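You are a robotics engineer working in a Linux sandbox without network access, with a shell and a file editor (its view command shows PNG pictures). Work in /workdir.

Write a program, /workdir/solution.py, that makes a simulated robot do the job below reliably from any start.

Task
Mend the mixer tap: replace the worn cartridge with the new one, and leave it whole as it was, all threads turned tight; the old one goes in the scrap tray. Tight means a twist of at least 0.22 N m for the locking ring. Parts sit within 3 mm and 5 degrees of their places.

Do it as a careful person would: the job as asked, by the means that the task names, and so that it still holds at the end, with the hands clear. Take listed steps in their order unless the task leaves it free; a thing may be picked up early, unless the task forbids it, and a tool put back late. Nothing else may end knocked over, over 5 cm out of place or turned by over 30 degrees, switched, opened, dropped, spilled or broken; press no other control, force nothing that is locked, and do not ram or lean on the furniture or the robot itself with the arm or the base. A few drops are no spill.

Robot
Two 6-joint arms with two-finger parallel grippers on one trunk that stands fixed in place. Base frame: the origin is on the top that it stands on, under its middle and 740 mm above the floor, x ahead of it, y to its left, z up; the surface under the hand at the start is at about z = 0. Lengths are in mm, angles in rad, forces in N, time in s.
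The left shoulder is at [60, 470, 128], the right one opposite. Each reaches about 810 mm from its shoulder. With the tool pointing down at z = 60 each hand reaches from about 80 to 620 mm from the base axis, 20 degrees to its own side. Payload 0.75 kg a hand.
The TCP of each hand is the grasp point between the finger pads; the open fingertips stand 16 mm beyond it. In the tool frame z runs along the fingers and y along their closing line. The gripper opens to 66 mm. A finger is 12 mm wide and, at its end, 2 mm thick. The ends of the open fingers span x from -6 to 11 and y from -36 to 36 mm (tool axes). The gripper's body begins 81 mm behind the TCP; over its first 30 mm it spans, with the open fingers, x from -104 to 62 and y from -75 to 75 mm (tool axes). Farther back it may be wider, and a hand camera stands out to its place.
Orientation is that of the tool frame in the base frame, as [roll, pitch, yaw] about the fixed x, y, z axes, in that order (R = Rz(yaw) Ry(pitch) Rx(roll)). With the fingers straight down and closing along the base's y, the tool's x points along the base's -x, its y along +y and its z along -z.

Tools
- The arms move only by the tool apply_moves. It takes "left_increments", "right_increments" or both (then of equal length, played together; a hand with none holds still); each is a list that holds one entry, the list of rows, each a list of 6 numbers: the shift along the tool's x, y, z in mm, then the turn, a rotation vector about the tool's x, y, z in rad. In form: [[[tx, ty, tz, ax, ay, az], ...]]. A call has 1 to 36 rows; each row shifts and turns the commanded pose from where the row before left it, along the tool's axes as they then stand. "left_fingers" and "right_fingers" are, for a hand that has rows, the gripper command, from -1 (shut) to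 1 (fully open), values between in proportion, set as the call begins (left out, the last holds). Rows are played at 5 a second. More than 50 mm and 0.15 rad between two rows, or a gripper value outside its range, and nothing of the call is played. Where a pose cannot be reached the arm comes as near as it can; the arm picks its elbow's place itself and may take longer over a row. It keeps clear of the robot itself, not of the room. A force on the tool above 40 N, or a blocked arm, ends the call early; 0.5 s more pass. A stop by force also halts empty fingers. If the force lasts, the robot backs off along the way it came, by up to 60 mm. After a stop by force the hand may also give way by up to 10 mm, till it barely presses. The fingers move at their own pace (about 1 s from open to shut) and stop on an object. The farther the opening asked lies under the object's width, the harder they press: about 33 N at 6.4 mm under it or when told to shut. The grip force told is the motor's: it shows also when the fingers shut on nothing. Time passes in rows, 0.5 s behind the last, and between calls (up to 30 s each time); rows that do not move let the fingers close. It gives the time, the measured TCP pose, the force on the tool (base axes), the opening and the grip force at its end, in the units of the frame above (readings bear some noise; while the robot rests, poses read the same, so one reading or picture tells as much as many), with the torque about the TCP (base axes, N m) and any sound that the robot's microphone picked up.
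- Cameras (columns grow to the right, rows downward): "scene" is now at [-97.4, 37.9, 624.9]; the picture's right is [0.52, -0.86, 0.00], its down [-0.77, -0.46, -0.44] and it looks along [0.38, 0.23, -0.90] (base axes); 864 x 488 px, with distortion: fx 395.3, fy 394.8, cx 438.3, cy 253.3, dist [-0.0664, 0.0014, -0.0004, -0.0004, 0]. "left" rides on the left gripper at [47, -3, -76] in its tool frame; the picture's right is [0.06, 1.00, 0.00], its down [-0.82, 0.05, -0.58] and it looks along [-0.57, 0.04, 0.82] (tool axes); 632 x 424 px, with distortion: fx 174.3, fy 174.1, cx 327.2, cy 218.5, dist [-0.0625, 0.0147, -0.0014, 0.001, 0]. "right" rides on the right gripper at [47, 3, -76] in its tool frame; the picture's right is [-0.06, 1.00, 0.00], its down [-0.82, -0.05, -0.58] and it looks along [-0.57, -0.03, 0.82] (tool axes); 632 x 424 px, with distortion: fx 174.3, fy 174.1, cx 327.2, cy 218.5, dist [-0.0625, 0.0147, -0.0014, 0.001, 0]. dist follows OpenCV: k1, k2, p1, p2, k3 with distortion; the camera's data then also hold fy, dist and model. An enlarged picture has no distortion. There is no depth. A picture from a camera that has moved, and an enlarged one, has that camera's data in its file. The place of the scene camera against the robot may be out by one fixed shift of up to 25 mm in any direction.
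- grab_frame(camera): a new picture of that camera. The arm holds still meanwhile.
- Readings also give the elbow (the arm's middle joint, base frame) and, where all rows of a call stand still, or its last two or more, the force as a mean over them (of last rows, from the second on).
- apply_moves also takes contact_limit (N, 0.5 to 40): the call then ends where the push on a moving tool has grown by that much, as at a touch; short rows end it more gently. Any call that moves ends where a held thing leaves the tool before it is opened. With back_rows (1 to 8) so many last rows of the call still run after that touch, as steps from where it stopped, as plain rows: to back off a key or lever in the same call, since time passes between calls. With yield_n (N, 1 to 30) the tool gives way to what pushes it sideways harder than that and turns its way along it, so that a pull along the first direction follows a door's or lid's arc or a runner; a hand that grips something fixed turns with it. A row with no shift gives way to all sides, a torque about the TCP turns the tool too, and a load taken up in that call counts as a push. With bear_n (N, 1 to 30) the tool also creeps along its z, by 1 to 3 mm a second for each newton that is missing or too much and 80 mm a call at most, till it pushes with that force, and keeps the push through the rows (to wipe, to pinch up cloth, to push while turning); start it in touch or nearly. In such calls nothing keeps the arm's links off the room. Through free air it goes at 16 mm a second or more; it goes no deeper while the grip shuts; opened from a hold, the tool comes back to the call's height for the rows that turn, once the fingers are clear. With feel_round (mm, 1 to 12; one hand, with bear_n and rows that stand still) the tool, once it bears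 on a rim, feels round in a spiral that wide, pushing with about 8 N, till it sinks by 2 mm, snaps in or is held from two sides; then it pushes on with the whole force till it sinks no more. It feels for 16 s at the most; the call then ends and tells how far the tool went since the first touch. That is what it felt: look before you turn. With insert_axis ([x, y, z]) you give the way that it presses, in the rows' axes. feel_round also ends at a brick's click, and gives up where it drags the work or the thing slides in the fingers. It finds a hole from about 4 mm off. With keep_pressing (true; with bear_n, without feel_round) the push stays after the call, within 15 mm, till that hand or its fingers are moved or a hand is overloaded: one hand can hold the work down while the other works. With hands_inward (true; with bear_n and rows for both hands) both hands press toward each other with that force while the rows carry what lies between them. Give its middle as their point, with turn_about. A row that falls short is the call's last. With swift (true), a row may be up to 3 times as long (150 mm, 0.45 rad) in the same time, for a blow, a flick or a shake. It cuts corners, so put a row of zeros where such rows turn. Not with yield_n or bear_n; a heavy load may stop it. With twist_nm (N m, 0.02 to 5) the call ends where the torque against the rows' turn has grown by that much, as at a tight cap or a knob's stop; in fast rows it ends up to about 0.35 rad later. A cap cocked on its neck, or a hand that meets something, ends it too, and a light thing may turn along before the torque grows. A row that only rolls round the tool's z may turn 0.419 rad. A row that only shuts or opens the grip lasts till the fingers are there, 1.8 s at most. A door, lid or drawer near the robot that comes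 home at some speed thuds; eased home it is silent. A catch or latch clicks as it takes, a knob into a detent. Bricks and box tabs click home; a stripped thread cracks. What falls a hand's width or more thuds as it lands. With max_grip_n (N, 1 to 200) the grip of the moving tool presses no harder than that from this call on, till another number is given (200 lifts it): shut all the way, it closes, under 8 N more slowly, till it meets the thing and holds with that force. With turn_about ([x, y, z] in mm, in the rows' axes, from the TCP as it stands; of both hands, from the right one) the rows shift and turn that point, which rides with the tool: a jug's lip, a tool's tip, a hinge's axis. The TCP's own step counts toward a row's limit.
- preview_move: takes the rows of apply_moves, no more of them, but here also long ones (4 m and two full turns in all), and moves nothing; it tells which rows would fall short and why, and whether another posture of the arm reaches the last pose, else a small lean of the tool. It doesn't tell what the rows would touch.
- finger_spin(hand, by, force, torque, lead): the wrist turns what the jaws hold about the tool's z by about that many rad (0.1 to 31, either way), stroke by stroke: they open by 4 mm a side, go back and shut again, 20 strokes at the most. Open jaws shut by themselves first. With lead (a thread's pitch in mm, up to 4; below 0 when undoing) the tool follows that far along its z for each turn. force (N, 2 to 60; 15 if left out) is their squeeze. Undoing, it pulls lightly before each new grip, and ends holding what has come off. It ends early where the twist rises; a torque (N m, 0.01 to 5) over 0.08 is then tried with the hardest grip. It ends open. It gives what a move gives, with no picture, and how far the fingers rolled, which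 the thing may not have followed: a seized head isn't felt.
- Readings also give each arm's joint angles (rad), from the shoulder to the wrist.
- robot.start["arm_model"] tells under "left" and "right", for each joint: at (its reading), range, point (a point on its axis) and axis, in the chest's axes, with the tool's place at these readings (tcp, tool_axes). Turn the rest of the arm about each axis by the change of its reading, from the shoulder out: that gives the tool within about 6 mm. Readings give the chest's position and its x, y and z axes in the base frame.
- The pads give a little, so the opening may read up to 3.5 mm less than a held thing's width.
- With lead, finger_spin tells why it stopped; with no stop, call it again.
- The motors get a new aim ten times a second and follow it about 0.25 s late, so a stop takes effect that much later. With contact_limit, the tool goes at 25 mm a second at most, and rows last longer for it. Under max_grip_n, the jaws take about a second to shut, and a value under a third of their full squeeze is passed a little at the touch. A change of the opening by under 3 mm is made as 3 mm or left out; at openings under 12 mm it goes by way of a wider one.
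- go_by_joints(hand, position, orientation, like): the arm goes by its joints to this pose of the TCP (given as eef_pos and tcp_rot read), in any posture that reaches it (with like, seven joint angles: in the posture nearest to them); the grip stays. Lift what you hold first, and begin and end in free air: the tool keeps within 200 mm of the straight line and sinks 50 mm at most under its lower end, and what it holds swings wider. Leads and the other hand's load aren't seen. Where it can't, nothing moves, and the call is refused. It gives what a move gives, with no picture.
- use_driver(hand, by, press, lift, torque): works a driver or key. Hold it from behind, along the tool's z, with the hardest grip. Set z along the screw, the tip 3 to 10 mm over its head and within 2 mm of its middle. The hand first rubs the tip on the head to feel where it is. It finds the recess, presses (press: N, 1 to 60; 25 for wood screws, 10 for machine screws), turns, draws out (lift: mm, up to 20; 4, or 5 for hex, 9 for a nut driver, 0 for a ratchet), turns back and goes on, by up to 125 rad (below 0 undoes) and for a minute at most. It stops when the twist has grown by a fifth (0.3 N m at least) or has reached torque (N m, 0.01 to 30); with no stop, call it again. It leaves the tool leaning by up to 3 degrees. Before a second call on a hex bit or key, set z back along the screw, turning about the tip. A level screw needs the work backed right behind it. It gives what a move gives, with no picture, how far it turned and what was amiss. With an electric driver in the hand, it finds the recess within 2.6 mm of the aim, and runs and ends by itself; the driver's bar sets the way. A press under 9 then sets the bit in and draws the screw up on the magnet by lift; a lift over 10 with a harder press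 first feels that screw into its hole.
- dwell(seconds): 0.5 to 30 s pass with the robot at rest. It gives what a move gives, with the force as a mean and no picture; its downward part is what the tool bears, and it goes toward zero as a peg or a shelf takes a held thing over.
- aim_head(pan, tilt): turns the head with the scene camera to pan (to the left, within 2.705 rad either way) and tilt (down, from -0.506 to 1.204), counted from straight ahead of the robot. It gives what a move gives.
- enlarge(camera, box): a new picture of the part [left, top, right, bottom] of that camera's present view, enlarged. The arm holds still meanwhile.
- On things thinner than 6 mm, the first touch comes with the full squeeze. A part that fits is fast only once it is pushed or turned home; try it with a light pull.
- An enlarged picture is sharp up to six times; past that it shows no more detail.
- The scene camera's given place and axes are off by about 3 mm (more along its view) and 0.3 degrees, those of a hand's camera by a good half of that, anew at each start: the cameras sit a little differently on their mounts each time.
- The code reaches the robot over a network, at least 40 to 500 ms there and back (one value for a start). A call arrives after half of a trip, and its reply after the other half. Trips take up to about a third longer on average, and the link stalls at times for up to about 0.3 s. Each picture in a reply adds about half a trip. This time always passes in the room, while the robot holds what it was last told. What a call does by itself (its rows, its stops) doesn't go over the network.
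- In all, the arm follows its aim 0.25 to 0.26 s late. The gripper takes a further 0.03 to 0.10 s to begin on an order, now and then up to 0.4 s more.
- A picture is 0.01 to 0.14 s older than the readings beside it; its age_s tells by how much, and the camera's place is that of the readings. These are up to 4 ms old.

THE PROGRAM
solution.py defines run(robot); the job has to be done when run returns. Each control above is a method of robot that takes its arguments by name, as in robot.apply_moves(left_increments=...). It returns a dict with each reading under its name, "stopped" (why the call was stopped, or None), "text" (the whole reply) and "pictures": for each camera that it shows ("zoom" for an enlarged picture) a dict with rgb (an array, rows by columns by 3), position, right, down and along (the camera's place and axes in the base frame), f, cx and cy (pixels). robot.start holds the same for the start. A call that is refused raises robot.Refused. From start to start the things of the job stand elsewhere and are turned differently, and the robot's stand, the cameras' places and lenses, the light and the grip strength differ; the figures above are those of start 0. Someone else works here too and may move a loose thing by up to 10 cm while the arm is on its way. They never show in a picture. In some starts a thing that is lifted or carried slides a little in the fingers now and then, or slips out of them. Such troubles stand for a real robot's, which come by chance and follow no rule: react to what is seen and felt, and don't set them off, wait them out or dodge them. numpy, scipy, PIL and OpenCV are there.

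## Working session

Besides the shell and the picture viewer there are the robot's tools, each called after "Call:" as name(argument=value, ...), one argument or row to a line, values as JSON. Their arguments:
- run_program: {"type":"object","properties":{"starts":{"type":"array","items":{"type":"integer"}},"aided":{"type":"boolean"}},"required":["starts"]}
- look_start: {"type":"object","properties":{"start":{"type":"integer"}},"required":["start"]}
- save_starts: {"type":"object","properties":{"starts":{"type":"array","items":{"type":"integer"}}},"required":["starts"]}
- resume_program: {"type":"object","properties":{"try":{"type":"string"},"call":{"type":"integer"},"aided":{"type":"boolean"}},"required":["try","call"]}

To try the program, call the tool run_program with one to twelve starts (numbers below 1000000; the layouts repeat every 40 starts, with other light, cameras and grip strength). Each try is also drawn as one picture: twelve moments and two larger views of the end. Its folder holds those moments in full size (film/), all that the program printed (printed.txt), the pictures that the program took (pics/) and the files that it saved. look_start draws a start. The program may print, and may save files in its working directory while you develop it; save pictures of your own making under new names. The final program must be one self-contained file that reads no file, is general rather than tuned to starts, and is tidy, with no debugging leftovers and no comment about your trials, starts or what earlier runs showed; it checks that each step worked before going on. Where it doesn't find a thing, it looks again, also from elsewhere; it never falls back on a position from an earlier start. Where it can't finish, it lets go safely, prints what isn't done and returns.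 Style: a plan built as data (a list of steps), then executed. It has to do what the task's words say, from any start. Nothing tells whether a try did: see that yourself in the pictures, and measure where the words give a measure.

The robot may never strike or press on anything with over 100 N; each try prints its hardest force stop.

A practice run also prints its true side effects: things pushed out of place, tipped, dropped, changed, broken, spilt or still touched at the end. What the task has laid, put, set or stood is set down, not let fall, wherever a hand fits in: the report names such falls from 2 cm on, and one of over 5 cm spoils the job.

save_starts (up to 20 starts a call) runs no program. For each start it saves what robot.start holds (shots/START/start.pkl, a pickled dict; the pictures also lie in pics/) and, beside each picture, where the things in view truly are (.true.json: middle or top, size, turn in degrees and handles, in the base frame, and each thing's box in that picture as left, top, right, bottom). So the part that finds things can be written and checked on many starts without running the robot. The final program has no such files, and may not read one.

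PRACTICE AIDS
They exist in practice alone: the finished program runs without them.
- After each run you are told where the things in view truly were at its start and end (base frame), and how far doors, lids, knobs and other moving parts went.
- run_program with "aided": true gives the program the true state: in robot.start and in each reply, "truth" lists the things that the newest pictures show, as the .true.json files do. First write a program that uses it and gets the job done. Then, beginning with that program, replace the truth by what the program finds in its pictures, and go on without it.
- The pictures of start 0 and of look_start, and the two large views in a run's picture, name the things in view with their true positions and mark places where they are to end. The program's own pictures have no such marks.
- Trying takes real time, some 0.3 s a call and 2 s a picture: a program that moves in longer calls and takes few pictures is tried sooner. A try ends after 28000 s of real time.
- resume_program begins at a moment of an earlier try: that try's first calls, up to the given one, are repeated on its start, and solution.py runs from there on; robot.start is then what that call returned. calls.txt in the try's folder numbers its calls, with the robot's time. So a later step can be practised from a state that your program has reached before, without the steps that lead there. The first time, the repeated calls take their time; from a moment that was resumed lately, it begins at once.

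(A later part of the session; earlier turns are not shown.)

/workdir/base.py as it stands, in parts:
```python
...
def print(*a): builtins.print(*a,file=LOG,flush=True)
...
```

View /workdir/runs/069_start28/film.png

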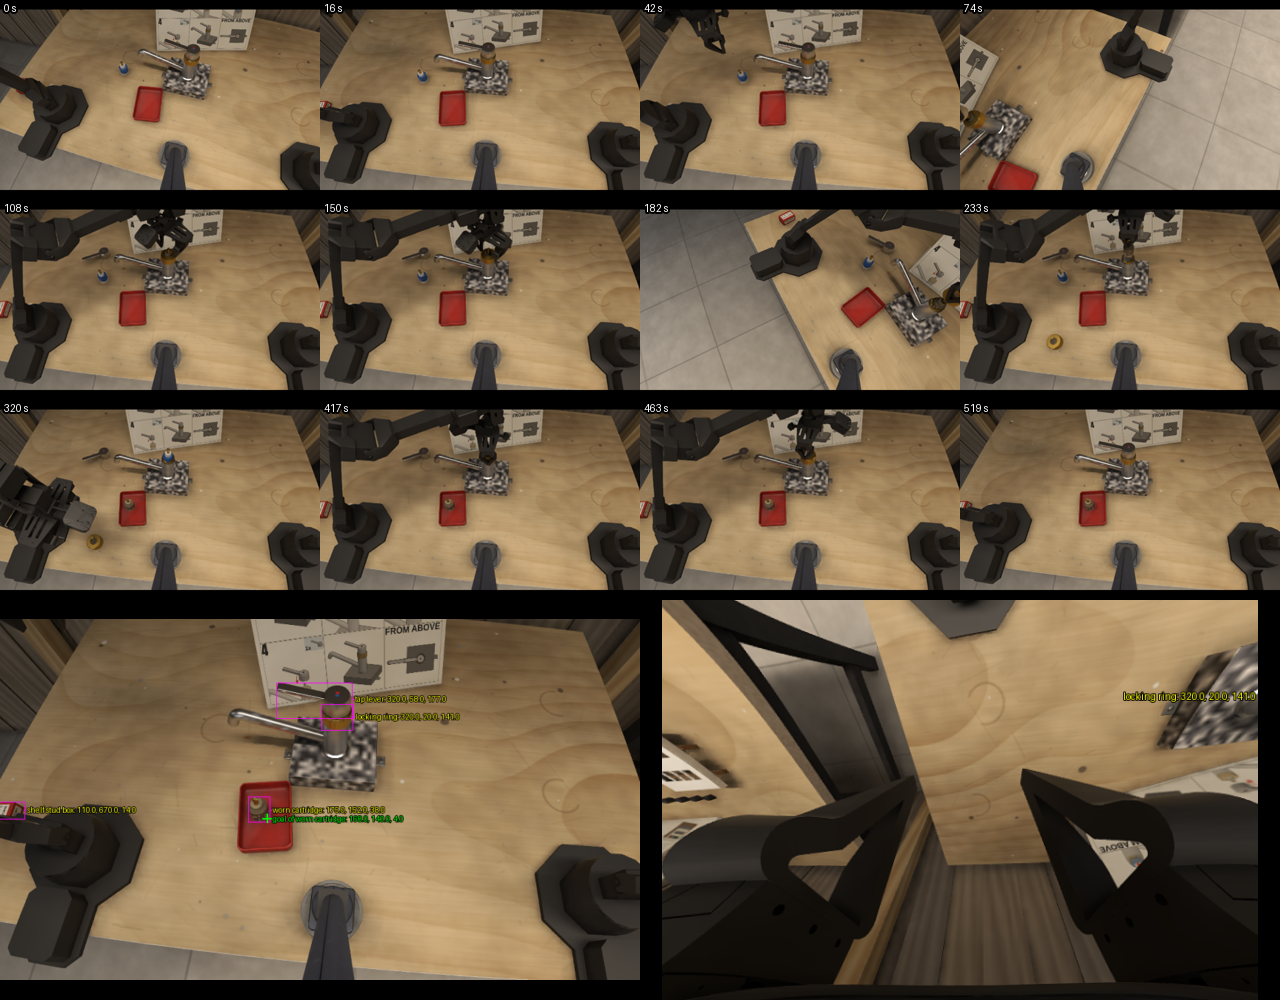

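View /workdir/runs/069_start29/film.png

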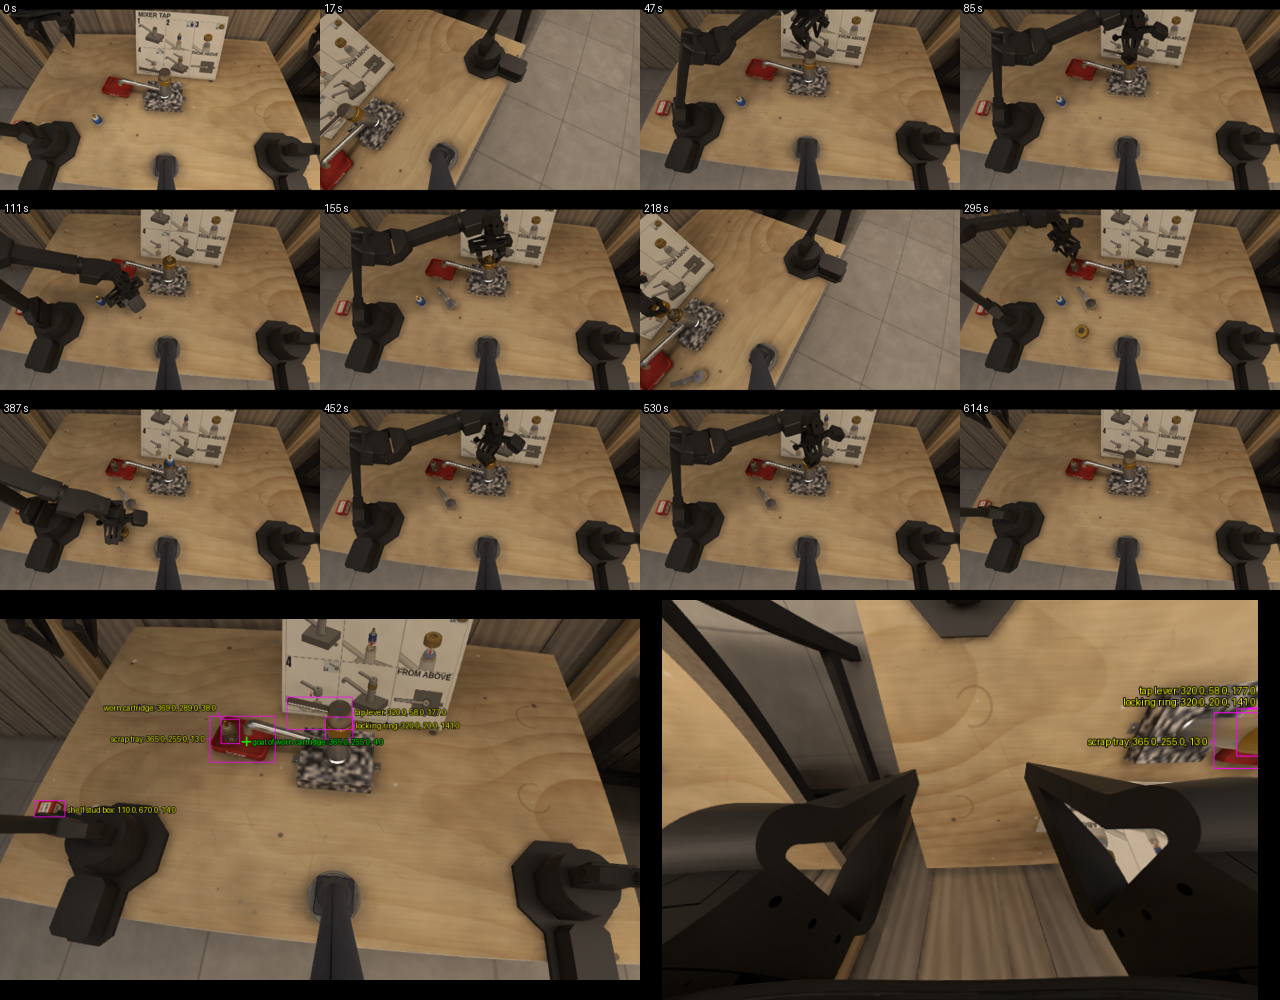

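Call:
run_program(
  starts=[34,35,36,37,38,39],
)

```text
start 34: the program ran to its end; ended at 692 s after 502 calls; force stops 0; side effects: none; picture: runs/070_start34/film.png
truly, at the start (base frame, mm): new cartridge middle [201.0, 58.0, 34.0], turned -24.0 degrees; locking ring middle [320.0, 20.0, 141.0], turned -90.0 degrees; tap lever middle [320.0, 58.0, 177.0], turned -90.0 degrees; tray top [286.0, 392.0, 4.0], turned -110.0 degrees; scrap tray middle [286.0, 392.0, 13.0], turned -110.0 degrees
truly, at the end (base frame, mm): locking ring middle [320.0, 20.0, 141.0], turned -177.0 degrees; tap lever middle [320.0, 58.0, 177.0], turned -91.0 degrees; worn cartridge middle [301.0, 402.0, 38.0], turned -43.0 degrees; tray top [286.0, 392.0, 4.0], turned -110.0 degrees; scrap tray middle [286.0, 392.0, 13.0], turned -110.0 degrees; shelf stud box middle [110.0, 670.0, 14.0], turned -172.0 degrees
Trouble: the lever slipped out.
The tap is mended.

start 35: the program ran to its end; ended at 570 s after 425 calls; force stops 0; side effects: none; picture: runs/070_start35/film.png
truly, at the start (base frame, mm): new cartridge middle [120.0, 205.0, 34.0], turned -139.0 degrees; locking ring middle [320.0, 20.0, 141.0], turned -90.0 degrees; tap lever middle [320.0, 58.0, 177.0], turned -90.0 degrees; tray top [295.0, 339.0, 4.0], turned -61.0 degrees; scrap tray middle [295.0, 339.0, 13.0], turned -61.0 degrees
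truly, at the end (base frame, mm): locking ring middle [320.0, 20.0, 141.0], turned 66.0 degrees; tap lever middle [321.0, 58.0, 177.0], turned -91.0 degrees; worn cartridge middle [293.0, 338.0, 38.0], turned -6.0 degrees; tray top [295.0, 339.0, 4.0], turned -61.0 degrees; scrap tray middle [295.0, 339.0, 13.0], turned -61.0 degrees; shelf stud box middle [110.0, 670.0, 14.0], turned -172.0 degrees
The tap is mended.

start 36: the program ran to its end; ended at 513 s after 429 calls; force stops 0; side effects: none; picture: runs/070_start36/film.png
truly, at the start (base frame, mm): new cartridge middle [35.0, 94.0, 34.0], turned -168.0 degrees; locking ring middle [170.0, -30.0, 141.0], turned -90.0 degrees; tap lever middle [170.0, 8.0, 177.0], turned -90.0 degrees; tray top [153.0, 227.0, 4.0], turned -85.0 degrees; scrap tray middle [153.0, 227.0, 13.0], turned -85.0 degrees
truly, at the end (base frame, mm): new cartridge middle [170.0, -30.0, 146.0], turned 90.0 degrees; locking ring middle [170.0, -30.0, 141.0], turned 171.0 degrees; tap lever middle [170.0, 8.0, 177.0], turned -90.0 degrees; worn cartridge middle [145.0, 243.0, 38.0], turned -158.0 degrees; tray top [153.0, 227.0, 4.0], turned -85.0 degrees; scrap tray middle [153.0, 227.0, 13.0], turned -85.0 degrees
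The tap is mended.

start 37: the program ran to its end; ended at 650 s after 440 calls; force stops 0; side effects: none; picture: runs/070_start37/film.png
truly, at the start (base frame, mm): new cartridge middle [283.0, 144.0, 34.0], turned -88.0 degrees; locking ring middle [320.0, 20.0, 141.0], turned -90.0 degrees; tap lever middle [320.0, 58.0, 177.0], turned -90.0 degrees; tray top [339.0, 267.0, 4.0], turned -61.0 degrees; scrap tray middle [339.0, 267.0, 13.0], turned -61.0 degrees; leaflet middle [553.0, 170.0, 133.0], turned -95.0 degrees
truly, at the end (base frame, mm): new cartridge middle [320.0, 20.0, 146.0], turned -90.0 degrees; locking ring middle [320.0, 20.0, 141.0], turned 158.0 degrees; tap lever middle [320.0, 58.0, 177.0], turned -90.0 degrees; worn cartridge middle [348.0, 274.0, 38.0], turned -100.0 degrees; tray top [339.0, 267.0, 4.0], turned -61.0 degrees; scrap tray middle [339.0, 267.0, 13.0], turned -61.0 degrees; shelf stud box middle [110.0, 670.0, 14.0], turned -172.0 degrees; leaflet middle [553.0, 170.0, 133.0], turned -95.0 degrees
The tap is mended.

start 38: the program ran to its end; ended at 660 s after 487 calls; force stops 0; side effects: none; picture: runs/070_start38/film.png
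truly, at the start (base frame, mm): new cartridge middle [381.0, 30.0, 34.0], turned -82.0 degrees; locking ring middle [130.0, 130.0, 141.0], turned 90.0 degrees; tap lever middle [130.0, 92.0, 177.0], turned 90.0 degrees; tray top [151.0, -200.0, 4.0], turned 121.0 degrees; shelf stud box middle [340.0, -520.0, 14.0], turned 8.0 degrees; scrap tray middle [151.0, -200.0, 13.0], turned 121.0 degrees
truly, at the end (base frame, mm): new cartridge middle [130.0, 130.0, 146.0], turned -90.0 degrees; locking ring middle [130.0, 130.0, 141.0], turned 20.0 degrees; tap lever middle [130.0, 92.0, 177.0], turned 90.0 degrees; worn cartridge middle [157.0, -200.0, 38.0], turned -110.0 degrees; tray top [151.0, -200.0, 4.0], turned 121.0 degrees; shelf stud box middle [340.0, -520.0, 14.0], turned 8.0 degrees; scrap tray middle [151.0, -200.0, 13.0], turned 121.0 degrees
The tap is mended.

start 39: the program ran to its end; ended at 529 s after 439 calls; force stops 0; side effects: none; picture: runs/070_start39/film.png
truly, at the start (base frame, mm): new cartridge middle [147.0, 150.0, 34.0], turned 1.0 degrees; locking ring middle [170.0, -30.0, 141.0], turned -90.0 degrees; tap lever middle [170.0, 8.0, 177.0], turned -90.0 degrees; tray top [177.0, 305.0, 4.0], turned -58.0 degrees; scrap tray middle [177.0, 305.0, 13.0], turned -58.0 degrees
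truly, at the end (base frame, mm): new cartridge middle [170.0, -30.0, 146.0], turned -91.0 degrees; locking ring middle [170.0, -30.0, 141.0], turned -156.0 degrees; tap lever middle [170.0, 8.0, 177.0], turned -90.0 degrees; worn cartridge middle [176.0, 313.0, 38.0], turned -30.0 degrees; tray top [177.0, 305.0, 4.0], turned -58.0 degrees; scrap tray middle [177.0, 305.0, 13.0], turned -58.0 degrees
The tap is mended.
```

View /workdir/runs/070_start34/film.png

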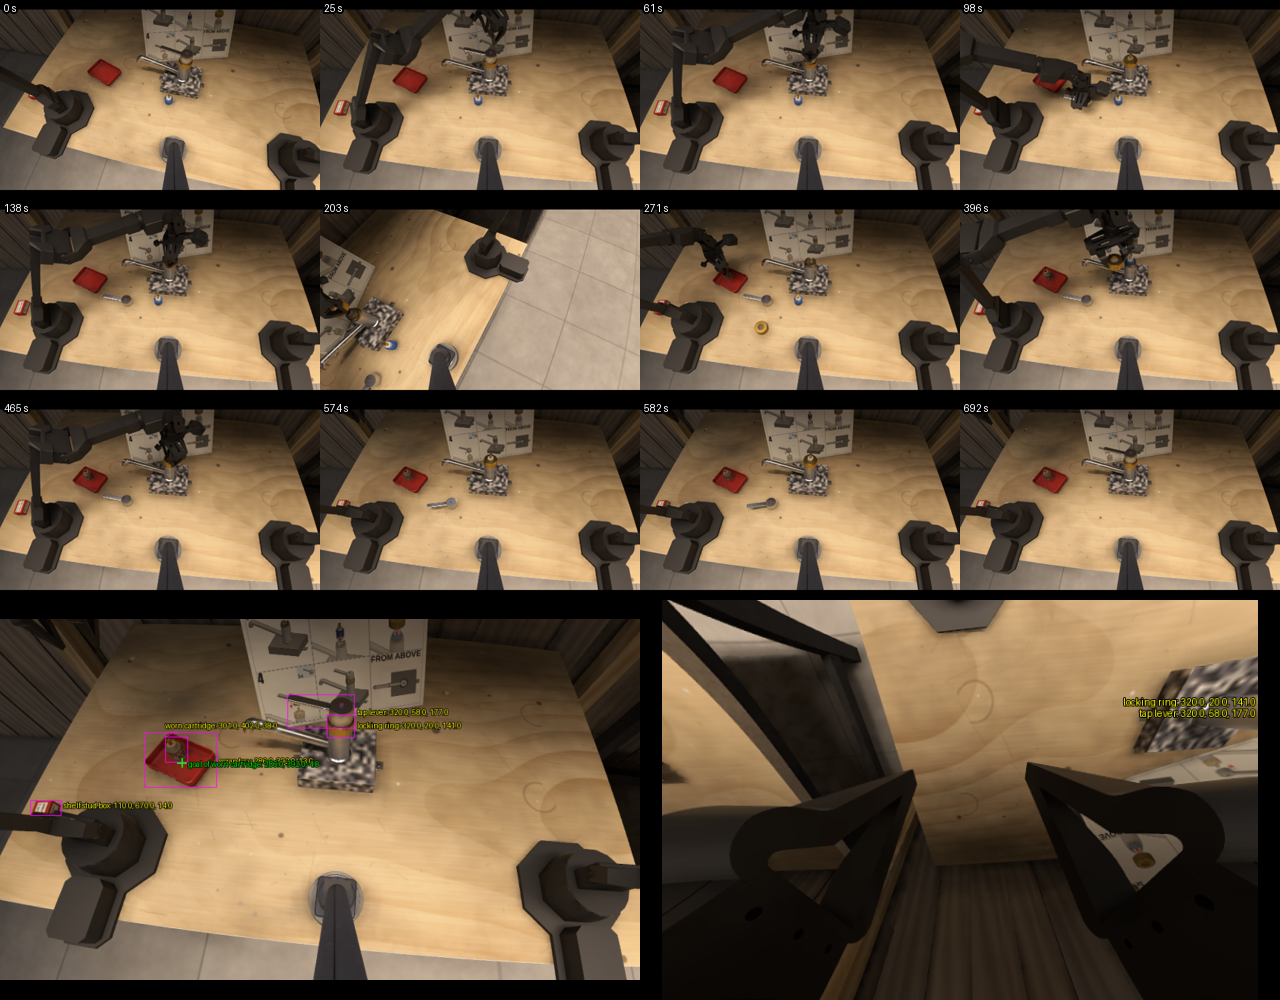

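View /workdir/runs/070_start35/film.png

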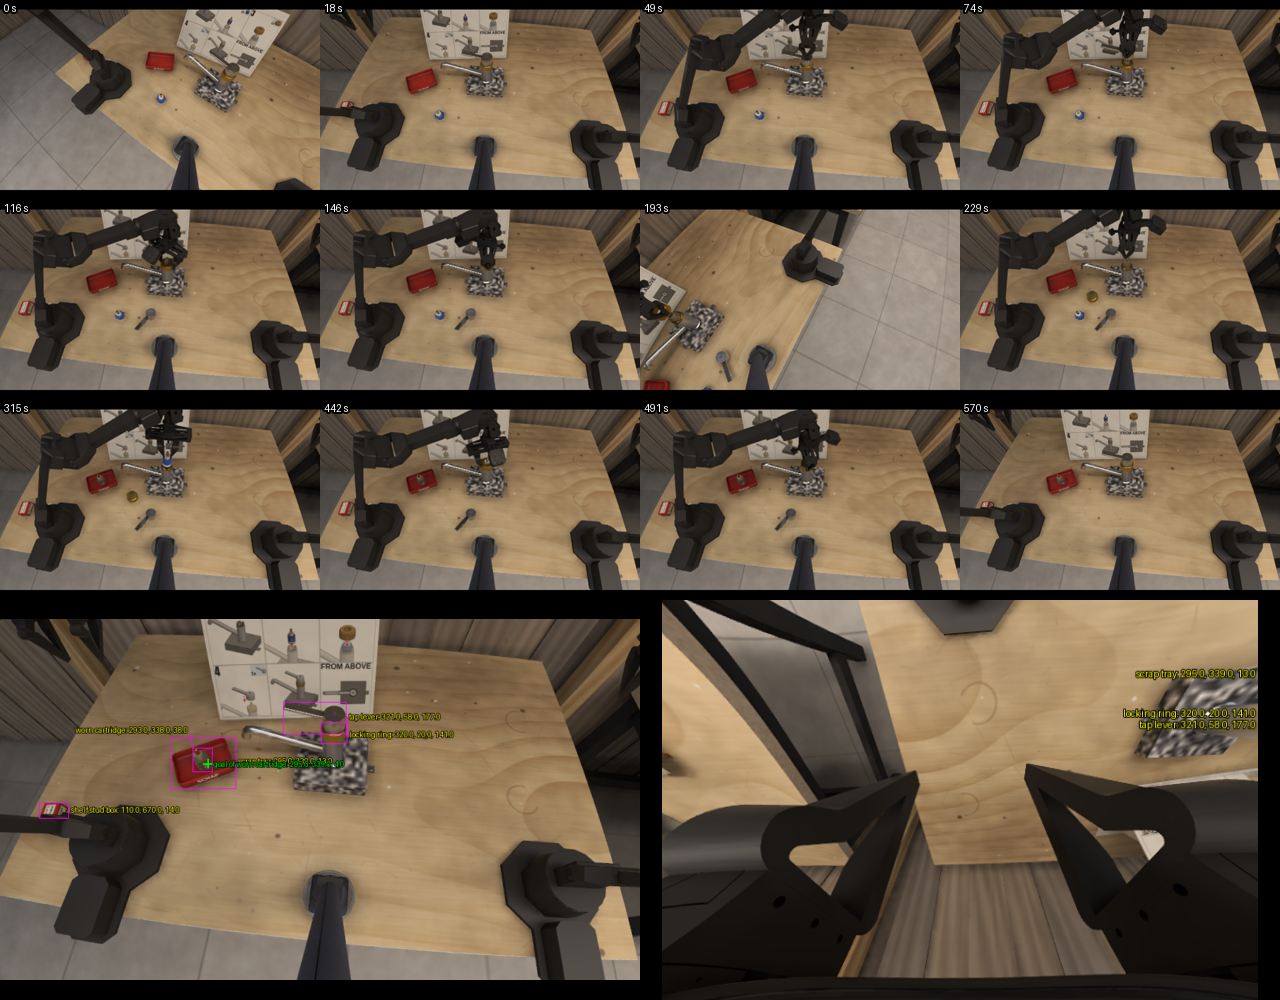

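```bash
cd /workdir; ls runs/070_start35; sed -n 335,372p runs/070_start35/calls.txt | cut -c1-220
```

```text
calls.txt
film
film.png
pics
printed.txt
solution.py
335 470.9 s apply_moves
336 472.1 s apply_moves
337 473.2 s apply_moves
338 474.4 s apply_moves
339 475.6 s apply_moves
340 476.7 s apply_moves
341 477.9 s apply_moves
342 479.0 s apply_moves
343 480.2 s apply_moves
344 481.4 s apply_moves
345 482.5 s apply_moves
346 483.7 s apply_moves
347 484.9 s apply_moves
348 486.0 s apply_moves
349 487.2 s apply_moves
350 488.4 s apply_moves
351 489.3 s apply_moves
352 490.3 s apply_moves
353 491.2 s apply_moves
354 492.2 s apply_moves
355 493.2 s apply_moves
356 494.4 s apply_moves
357 495.3 s apply_moves
358 496.8 s apply_moves
359 498.8 s apply_moves
360 499.0 s enlarge
361 499.6 s preview_move
362 500.5 s apply_moves
363 500.9 s preview_move
364 501.1 s preview_move
365 504.7 s apply_moves
366 505.0 s enlarge
367 505.4 s enlarge
368 505.9 s preview_move
369 506.2 s preview_move
370 507.5 s apply_moves
371 510.0 s apply_moves
372 510.3 s enlarge
```

```bash
cd /workdir && python3 - <<'E'
import glob
for d in sorted(glob.glob('runs/069_*')+glob.glob('runs/070_*')):
    L=[l.split() for l in open(d+'/calls.txt') if l[0].isdigit()]
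    runs=[];n=0
    for l in L:
        if l[3]=='apply_moves': n+=1
        else:
            if n>=30: runs.append((int(l[0])-3,n,l[3]))
            n=0
    print(d,runs)
E
cat > solution.py <<'E'
import numpy as np
def series(robot,side,step,n):
    out=[]
    for k in range(n):
        r=robot.apply_moves(**{side+'_increments':[[[0,0,0,0,0,step],[0]*6,[0]*6]]}); h=''.join(l for l in r['text'].splitlines() if l.startswith('heard'))
        out.append('%.3f:%.2f%s'%(r[side+'_joint angles'][6],r[side+'_torque'][2],h))
    print(' '.join(out), r[side+'_eef_pos'], r[side+'_gripper_width'], r[side+'_gripper_force'])
def run(robot):
    side='left' if robot.start['left_gripper_force']>10 else 'right'
    series(robot,side,-0.015,16)
E
```

```text
runs/069_start28 [(129, 52, 'enlarge'), (250, 32, 'enlarge'), (386, 101, 'enlarge')]
runs/069_start29 [(137, 48, 'enlarge'), (263, 36, 'enlarge'), (384, 91, 'enlarge')]
runs/069_start30 [(115, 46, 'enlarge'), (368, 89, 'enlarge')]
runs/069_start31 [(125, 44, 'enlarge'), (321, 37, 'preview_move'), (432, 81, 'enlarge'), (496, 30, 'enlarge')]
runs/069_start32 [(123, 44, 'enlarge'), (415, 77, 'enlarge')]
runs/069_start33 [(131, 52, 'enlarge'), (257, 35, 'enlarge'), (373, 86, 'enlarge'), (441, 30, 'enlarge')]
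runs/070_start34 [(124, 52, 'enlarge'), (248, 30, 'enlarge'), (379, 95, 'enlarge')]
runs/070_start35 [(122, 53, 'enlarge'), (239, 32, 'enlarge'), (357, 91, 'enlarge')]
runs/070_start36 [(125, 45, 'enlarge'), (248, 34, 'enlarge'), (371, 87, 'enlarge')]
runs/070_start37 [(128, 47, 'enlarge'), (265, 32, 'enlarge'), (383, 86, 'enlarge')]
runs/070_start38 [(139, 49, 'enlarge'), (422, 86, 'enlarge'), (482, 30, 'enlarge')]
runs/070_start39 [(139, 46, 'enlarge'), (257, 31, 'preview_move'), (379, 90, 'enlarge')]
```

Call:
resume_program(
  try="070_start35",
  call=357,
)

```text
start 35: the program ran to its end; ended at 517 s after 16 calls; force stops 0; side effects: mx ring is still touched; picture: runs/071_start35/film.png
truly, at the start (base frame, mm): new cartridge middle [120.0, 205.0, 34.0], turned -139.0 degrees; locking ring middle [320.0, 20.0, 141.0], turned -90.0 degrees; tap lever middle [320.0, 58.0, 177.0], turned -90.0 degrees; tray top [295.0, 339.0, 4.0], turned -61.0 degrees; scrap tray middle [295.0, 339.0, 13.0], turned -61.0 degrees
truly, at the end (base frame, mm): new cartridge middle [320.0, 19.0, 146.0], turned -91.0 degrees; locking ring middle [320.0, 20.0, 141.0], turned 80.0 degrees; tap lever middle [109.0, 91.0, 23.0], turned -30.0 degrees; worn cartridge middle [293.0, 338.0, 38.0], turned -6.0 degrees; tray top [295.0, 339.0, 4.0], turned -61.0 degrees; leaflet middle [565.0, 142.0, 133.0], turned -83.0 degrees; scrap tray middle [295.0, 339.0, 13.0], turned -61.0 degrees
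-0.421:-0.35 -0.410:-0.42 -0.393:-0.35 -0.379:-0.31 -0.356:-0.21 -0.330:-0.07 -0.319:-0.07 -0.295:-0.07 -0.283:-0.10 -0.269:-0.09 -0.257:-0.06 -0.234:-0.05 -0.225:-0.07 -0.211:-0.04 -0.194:-0.08 -0.180:-0.08 [321.6, 21.2, 143.2] 51.3 27.6
```

Call:
resume_program(
  try="070_start34",
  call=379,
)

```text
start 34: the program ran to its end; ended at 548 s after 16 calls; force stops 0; side effects: mx ring is still touched; picture: runs/072_start34/film.png
truly, at the start (base frame, mm): new cartridge middle [201.0, 58.0, 34.0], turned -24.0 degrees; locking ring middle [320.0, 20.0, 141.0], turned -90.0 degrees; tap lever middle [320.0, 58.0, 177.0], turned -90.0 degrees; tray top [286.0, 392.0, 4.0], turned -110.0 degrees; scrap tray middle [286.0, 392.0, 13.0], turned -110.0 degrees
truly, at the end (base frame, mm): new cartridge middle [319.0, 20.0, 146.0], turned 90.0 degrees; locking ring middle [320.0, 20.0, 141.0], turned -165.0 degrees; tap lever middle [191.0, 232.0, 23.0], turned -92.0 degrees; worn cartridge middle [301.0, 402.0, 38.0], turned -43.0 degrees; tray top [286.0, 392.0, 4.0], turned -110.0 degrees; leaflet middle [550.0, 39.0, 133.0], turned -72.0 degrees; scrap tray middle [286.0, 392.0, 13.0], turned -110.0 degrees
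-0.456:-0.19 -0.450:-0.31 -0.440:-0.41 -0.426:-0.46 -0.412:-0.41 -0.389:-0.38 -0.375:-0.26 -0.356:-0.19 -0.330:-0.10 -0.319:-0.08 -0.295:-0.09 -0.284:-0.07 -0.274:-0.07 -0.255:-0.08 -0.236:-0.09 -0.222:-0.08 [318.2, 11.7, 148.1] 51.5 30.8
```

Call:
resume_program(
  try="070_start36",
  call=371,
)

```text
start 36: the program ran to its end; ended at 474 s after 16 calls; force stops 0; side effects: mx ring is still touched; picture: runs/073_start36/film.png
truly, at the start (base frame, mm): new cartridge middle [35.0, 94.0, 34.0], turned -168.0 degrees; locking ring middle [170.0, -30.0, 141.0], turned -90.0 degrees; tap lever middle [170.0, 8.0, 177.0], turned -90.0 degrees; tray top [153.0, 227.0, 4.0], turned -85.0 degrees; scrap tray middle [153.0, 227.0, 13.0], turned -85.0 degrees
truly, at the end (base frame, mm): new cartridge middle [170.0, -30.0, 146.0], turned 90.0 degrees; locking ring middle [170.0, -30.0, 141.0], turned 175.0 degrees; tap lever middle [22.0, 250.0, 23.0], turned -96.0 degrees; worn cartridge middle [145.0, 243.0, 38.0], turned -158.0 degrees; tray top [153.0, 227.0, 4.0], turned -85.0 degrees; leaflet middle [407.0, -37.0, 133.0], turned -100.0 degrees; scrap tray middle [153.0, 227.0, 13.0], turned -85.0 degrees
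-0.101:-0.26 -0.089:-0.41 -0.082:-0.38 -0.065:-0.37 -0.033:-0.17 -0.019:-0.16 -0.005:-0.19 0.005:-0.19 0.026:-0.17 0.040:-0.14 0.056:-0.19 0.059:-0.30 0.073:-0.38 0.084:-0.42 0.105:-0.32 0.122:-0.22 [174.8, -25.7, 145.7] 51.5 28.8
```

Call:
resume_program(
  try="070_start37",
  call=383,
)

```text
start 37: the program ran to its end; ended at 599 s after 16 calls; force stops 0; side effects: mx ring is still touched; picture: runs/074_start37/film.png
truly, at the start (base frame, mm): new cartridge middle [283.0, 144.0, 34.0], turned -88.0 degrees; locking ring middle [320.0, 20.0, 141.0], turned -90.0 degrees; tap lever middle [320.0, 58.0, 177.0], turned -90.0 degrees; tray top [339.0, 267.0, 4.0], turned -61.0 degrees; scrap tray middle [339.0, 267.0, 13.0], turned -61.0 degrees; leaflet middle [553.0, 170.0, 133.0], turned -95.0 degrees
truly, at the end (base frame, mm): new cartridge middle [320.0, 20.0, 146.0], turned -90.0 degrees; locking ring middle [320.0, 20.0, 141.0], turned 171.0 degrees; tap lever middle [162.0, 189.0, 23.0], turned -95.0 degrees; worn cartridge middle [348.0, 274.0, 38.0], turned -100.0 degrees; tray top [339.0, 267.0, 4.0], turned -61.0 degrees; leaflet middle [553.0, 170.0, 133.0], turned -95.0 degrees; scrap tray middle [339.0, 267.0, 13.0], turned -61.0 degrees
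-0.417:-0.22 -0.410:-0.42 -0.386:-0.29 -0.367:-0.21 -0.354:-0.18 -0.332:-0.10 -0.312:-0.05 -0.302:-0.10 -0.281:-0.03 -0.272:-0.06 -0.251:-0.06 -0.241:-0.06 -0.222:-0.09 -0.209:-0.07 -0.197:-0.04 -0.176:-0.09 [321.7, 22.1, 145.0] 51.3 28.6
```

Call:
resume_program(
  try="070_start38",
  call=422,
)

```text
start 38: the program ran to its end; ended at 606 s after 16 calls; force stops 0; side effects: mx ring is still touched; picture: runs/075_start38/film.png
truly, at the start (base frame, mm): new cartridge middle [381.0, 30.0, 34.0], turned -82.0 degrees; locking ring middle [130.0, 130.0, 141.0], turned 90.0 degrees; tap lever middle [130.0, 92.0, 177.0], turned 90.0 degrees; tray top [151.0, -200.0, 4.0], turned 121.0 degrees; shelf stud box middle [340.0, -520.0, 14.0], turned 8.0 degrees; scrap tray middle [151.0, -200.0, 13.0], turned 121.0 degrees
truly, at the end (base frame, mm): new cartridge middle [130.0, 130.0, 146.0], turned -90.0 degrees; locking ring middle [130.0, 130.0, 141.0], turned 34.0 degrees; tap lever middle [359.0, 145.0, 23.0], turned 173.0 degrees; worn cartridge middle [157.0, -200.0, 38.0], turned -110.0 degrees; tray top [151.0, -200.0, 4.0], turned 121.0 degrees; leaflet middle [-177.0, 24.0, 133.0], turned 84.0 degrees; shelf stud box middle [340.0, -520.0, 14.0], turned 8.0 degrees; scrap tray middle [151.0, -200.0, 13.0], turned 121.0 degrees
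-0.316:-0.24 -0.314:-0.36 -0.291:-0.31 -0.272:-0.24 -0.255:-0.23 -0.237:-0.14 -0.216:-0.09 -0.204:-0.08 -0.185:-0.03 -0.175:-0.08 -0.157:-0.10 -0.140:-0.08 -0.129:-0.08 -0.110:-0.10 -0.101:-0.06 -0.082:-0.10 [129.4, 132.4, 147.9] 51.3 28.6
```

Call:
resume_program(
  try="070_start39",
  call=379,
)

```text
start 39: the program ran to its end; ended at 487 s after 16 calls; force stops 0; side effects: mx ring is still touched; picture: runs/076_start39/film.png
truly, at the start (base frame, mm): new cartridge middle [147.0, 150.0, 34.0], turned 1.0 degrees; locking ring middle [170.0, -30.0, 141.0], turned -90.0 degrees; tap lever middle [170.0, 8.0, 177.0], turned -90.0 degrees; tray top [177.0, 305.0, 4.0], turned -58.0 degrees; scrap tray middle [177.0, 305.0, 13.0], turned -58.0 degrees
truly, at the end (base frame, mm): new cartridge middle [170.0, -30.0, 146.0], turned -91.0 degrees; locking ring middle [170.0, -30.0, 141.0], turned -143.0 degrees; tap lever middle [35.0, 249.0, 23.0], turned -97.0 degrees; worn cartridge middle [176.0, 313.0, 38.0], turned -30.0 degrees; tray top [177.0, 305.0, 4.0], turned -58.0 degrees; leaflet middle [383.0, -71.0, 133.0], turned -98.0 degrees; scrap tray middle [177.0, 305.0, 13.0], turned -58.0 degrees
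-0.291:-0.23 -0.288:-0.37 -0.267:-0.34 -0.246:-0.22 -0.232:-0.19 -0.204:-0.09 -0.190:-0.08 -0.180:-0.08 -0.159:-0.11 -0.152:-0.12 -0.129:-0.09 -0.120:-0.10 -0.099:-0.08 -0.091:-0.06 -0.070:-0.07 -0.063:-0.06 [177.5, -18.5, 146.9] 51.4 21.4
```

Call:
resume_program(
  try="069_start28",
  call=386,
)

```text
start 28: the program ran to its end; ended at 480 s after 16 calls; force stops 0; side effects: mx ring is still touched; picture: runs/077_start28/film.png
truly, at the start (base frame, mm): new cartridge middle [292.0, 287.0, 34.0], turned 139.0 degrees; locking ring middle [320.0, 20.0, 141.0], turned -90.0 degrees; tap lever middle [320.0, 58.0, 177.0], turned -90.0 degrees; tray top [168.0, 140.0, 4.0], turned -171.0 degrees; scrap tray middle [168.0, 140.0, 13.0], turned -171.0 degrees
truly, at the end (base frame, mm): new cartridge middle [320.0, 21.0, 146.0], turned -90.0 degrees; locking ring middle [320.0, 20.0, 141.0], turned -174.0 degrees; tap lever middle [399.0, 342.0, 23.0], turned -49.0 degrees; worn cartridge middle [175.0, 152.0, 38.0], turned -97.0 degrees; tray top [168.0, 140.0, 4.0], turned -171.0 degrees; scrap tray middle [168.0, 140.0, 13.0], turned -171.0 degrees; leaflet middle [590.0, 9.0, 133.0], turned -74.0 degrees
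-0.611:-0.23 -0.606:-0.45 -0.586:-0.37 -0.567:-0.28 -0.545:-0.19 -0.525:-0.11 -0.504:-0.06 -0.494:-0.06 -0.476:-0.08 -0.468:-0.08 -0.449:-0.07 -0.438:-0.07 -0.417:-0.04 -0.405:-0.07 -0.389:-0.07 -0.372:-0.11 [317.8, 17.0, 147.4] 51.3 28.7
```

Call:
resume_program(
  try="069_start29",
  call=384,
)

```text
start 29: the program ran to its end; ended at 557 s after 16 calls; force stops 0; side effects: mx ring is still touched; picture: runs/078_start29/film.png
truly, at the start (base frame, mm): new cartridge middle [175.0, 305.0, 34.0], turned -11.0 degrees; locking ring middle [320.0, 20.0, 141.0], turned -90.0 degrees; tap lever middle [320.0, 58.0, 177.0], turned -90.0 degrees; tray top [365.0, 255.0, 4.0], turned -99.0 degrees; scrap tray middle [365.0, 255.0, 13.0], turned -99.0 degrees
truly, at the end (base frame, mm): new cartridge middle [320.0, 19.0, 146.0], turned 90.0 degrees; locking ring middle [320.0, 20.0, 141.0], turned -155.0 degrees; tap lever middle [202.0, 198.0, 23.0], turned -133.0 degrees; worn cartridge middle [369.0, 289.0, 38.0], turned -27.0 degrees; tray top [365.0, 255.0, 4.0], turned -99.0 degrees; leaflet middle [554.0, -38.0, 133.0], turned -93.0 degrees; scrap tray middle [365.0, 255.0, 13.0], turned -99.0 degrees
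-0.346:-0.25 -0.340:-0.46 -0.318:-0.36 -0.300:-0.28 -0.279:-0.20 -0.264:-0.10 -0.243:-0.09 -0.225:-0.09 -0.213:-0.08 -0.195:-0.04 -0.185:-0.06 -0.162:-0.09 -0.150:-0.04 -0.140:-0.06 -0.119:-0.07 -0.108:-0.06 [323.3, 26.9, 146.6] 51.6 28.2
```

Call:
resume_program(
  try="069_start30",
  call=368,
)

```text
start 30: the program ran to its end; ended at 456 s after 16 calls; force stops 0; side effects: mx ring is still touched; picture: runs/079_start30/film.png
truly, at the start (base frame, mm): new cartridge middle [181.0, 57.0, 34.0], turned 123.0 degrees; locking ring middle [320.0, 20.0, 141.0], turned -90.0 degrees; tap lever middle [320.0, 58.0, 177.0], turned -90.0 degrees; tray top [334.0, 379.0, 4.0], turned -97.0 degrees; scrap tray middle [334.0, 379.0, 13.0], turned -97.0 degrees; leaflet middle [562.0, 127.0, 133.0], turned -94.0 degrees
truly, at the end (base frame, mm): new cartridge middle [321.0, 20.0, 146.0], turned -90.0 degrees; locking ring middle [320.0, 20.0, 141.0], turned -135.0 degrees; tap lever middle [187.0, 223.0, 23.0], turned -89.0 degrees; worn cartridge middle [341.0, 380.0, 38.0], turned -42.0 degrees; tray top [334.0, 379.0, 4.0], turned -97.0 degrees; leaflet middle [562.0, 127.0, 133.0], turned -94.0 degrees; scrap tray middle [334.0, 379.0, 13.0], turned -97.0 degrees
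-0.183:-0.25 -0.173:-0.37 -0.159:-0.35 -0.141:-0.23 -0.115:-0.15 -0.094:-0.07 -0.082:-0.04 -0.070:-0.06 -0.045:-0.11 -0.033:-0.05 -0.021:-0.05 -0.009:-0.07 0.009:-0.09 0.023:-0.08 0.042:-0.09 0.056:-0.07 [322.2, 29.7, 150.5] 53.0 31.1
```

Call:
resume_program(
  try="069_start31",
  call=432,
)

```text
start 31: the program ran to its end; ended at 501 s after 16 calls; force stops 0; side effects: mx ring is still touched; picture: runs/080_start31/film.png
truly, at the start (base frame, mm): new cartridge middle [248.0, -133.0, 34.0], turned -13.0 degrees; locking ring middle [130.0, 130.0, 141.0], turned 90.0 degrees; tap lever middle [130.0, 92.0, 177.0], turned 90.0 degrees; tray top [4.0, -167.0, 4.0], turned 96.0 degrees; shelf stud box middle [340.0, -520.0, 14.0], turned 8.0 degrees
truly, at the end (base frame, mm): new cartridge middle [129.0, 131.0, 146.0], turned 90.0 degrees; locking ring middle [130.0, 130.0, 141.0], turned 37.0 degrees; tap lever middle [346.0, 106.0, 23.0], turned 131.0 degrees; worn cartridge middle [20.0, -184.0, 38.0], turned -171.0 degrees; tray top [4.0, -167.0, 4.0], turned 96.0 degrees; leaflet middle [-188.0, 79.0, 133.0], turned 86.0 degrees; shelf stud box middle [340.0, -520.0, 14.0], turned 8.0 degrees; scrap tray middle [4.0, -167.0, 13.0], turned 96.0 degrees
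-0.354:-0.21 -0.351:-0.43 -0.335:-0.40 -0.312:-0.27 -0.293:-0.24 -0.269:-0.12 -0.253:-0.09 -0.241:-0.08 -0.220:-0.12 -0.209:-0.05 -0.195:-0.07 -0.180:-0.09 -0.159:-0.10 -0.148:-0.07 -0.129:-0.09 -0.119:-0.12 [135.2, 132.5, 145.0] 51.5 29.3
```

Call:
resume_program(
  try="069_start32",
  call=415,
)

```text
start 32: the program ran to its end; ended at 625 s after 16 calls; force stops 0; side effects: mx ring is still touched; picture: runs/081_start32/film.png
truly, at the start (base frame, mm): new cartridge middle [216.0, 57.0, 34.0], turned 115.0 degrees; locking ring middle [80.0, 180.0, 141.0], turned 90.0 degrees; tap lever middle [80.0, 142.0, 177.0], turned 90.0 degrees; tray top [92.0, -143.0, 4.0], turned 156.0 degrees; shelf stud box middle [290.0, -470.0, 14.0], turned 8.0 degrees
truly, at the end (base frame, mm): new cartridge middle [81.0, 180.0, 146.0], turned 90.0 degrees; locking ring middle [80.0, 180.0, 141.0], turned 35.0 degrees; tap lever middle [289.0, 155.0, 23.0], turned 122.0 degrees; worn cartridge middle [106.0, -149.0, 38.0], turned -95.0 degrees; tray top [92.0, -143.0, 4.0], turned 156.0 degrees; leaflet middle [-237.0, 194.0, 133.0], turned 100.0 degrees; shelf stud box middle [290.0, -470.0, 14.0], turned 8.0 degrees; scrap tray middle [92.0, -143.0, 13.0], turned 156.0 degrees
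-0.187:-0.23 -0.168:-0.23 -0.157:-0.20 -0.141:-0.24 -0.124:-0.20 -0.119:-0.19 -0.105:-0.24 -0.089:-0.30 -0.080:-0.31 -0.072:-0.51 -0.051:-0.40 -0.033:-0.34 -0.010:-0.23 0.019:-0.09 0.033:-0.03 0.051:-0.01 [72.1, 171.7, 148.6] 51.5 29.2
```

Call:
resume_program(
  try="069_start33",
  call=373,
)

```text
start 33: the program ran to its end; ended at 569 s after 16 calls; force stops 0; side effects: mx ring is still touched; picture: runs/082_start33/film.png
truly, at the start (base frame, mm): new cartridge middle [202.0, -15.0, 34.0], turned 86.0 degrees; locking ring middle [320.0, 20.0, 141.0], turned -90.0 degrees; tap lever middle [320.0, 58.0, 177.0], turned -90.0 degrees; tray top [193.0, 198.0, 4.0], turned -33.0 degrees; scrap tray middle [193.0, 198.0, 13.0], turned -33.0 degrees
truly, at the end (base frame, mm): new cartridge middle [319.0, 20.0, 146.0], turned -90.0 degrees; locking ring middle [320.0, 20.0, 141.0], turned -154.0 degrees; tap lever middle [427.0, 307.0, 23.0], turned -72.0 degrees; worn cartridge middle [200.0, 195.0, 38.0], turned -83.0 degrees; tray top [193.0, 197.0, 4.0], turned -33.0 degrees; scrap tray middle [193.0, 197.0, 13.0], turned -33.0 degrees; leaflet middle [563.0, -86.0, 133.0], turned -110.0 degrees
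-0.335:-0.19 -0.330:-0.42 -0.309:-0.32 -0.291:-0.25 -0.267:-0.17 -0.248:-0.09 -0.237:-0.13 -0.216:-0.12 -0.206:-0.08 -0.185:-0.06 -0.175:-0.03 -0.155:-0.06 -0.147:-0.05 -0.126:-0.07 -0.113:-0.08 -0.098:-0.09 [321.3, 23.0, 141.9] 51.4 28.5
```

```bash
cd /workdir && cp final_v11.py solution.py && md5sum solution.py runs/069_start28/solution.py runs/070_start39/solution.py && python3 -c "import runpy; print('run' in runpy.run_path('/workdir/solution.py'))" && tail -n 3 solution.py && cat runs/069_*/printed.txt runs/070_*/printed.txt | sort | uniq -c
```

```text
d8a99e485f88e783b24815ea81824693  solution.py
d8a99e485f88e783b24815ea81824693  runs/069_start28/solution.py
d8a99e485f88e783b24815ea81824693  runs/070_start39/solution.py
True
            print("Not done: %s." % "; ".join(name for name, *_ in PLAN[number:]))
            return
    print("The tap is mended.")
     12 The tap is mended.
      1 Trouble: the lever slipped out.
```

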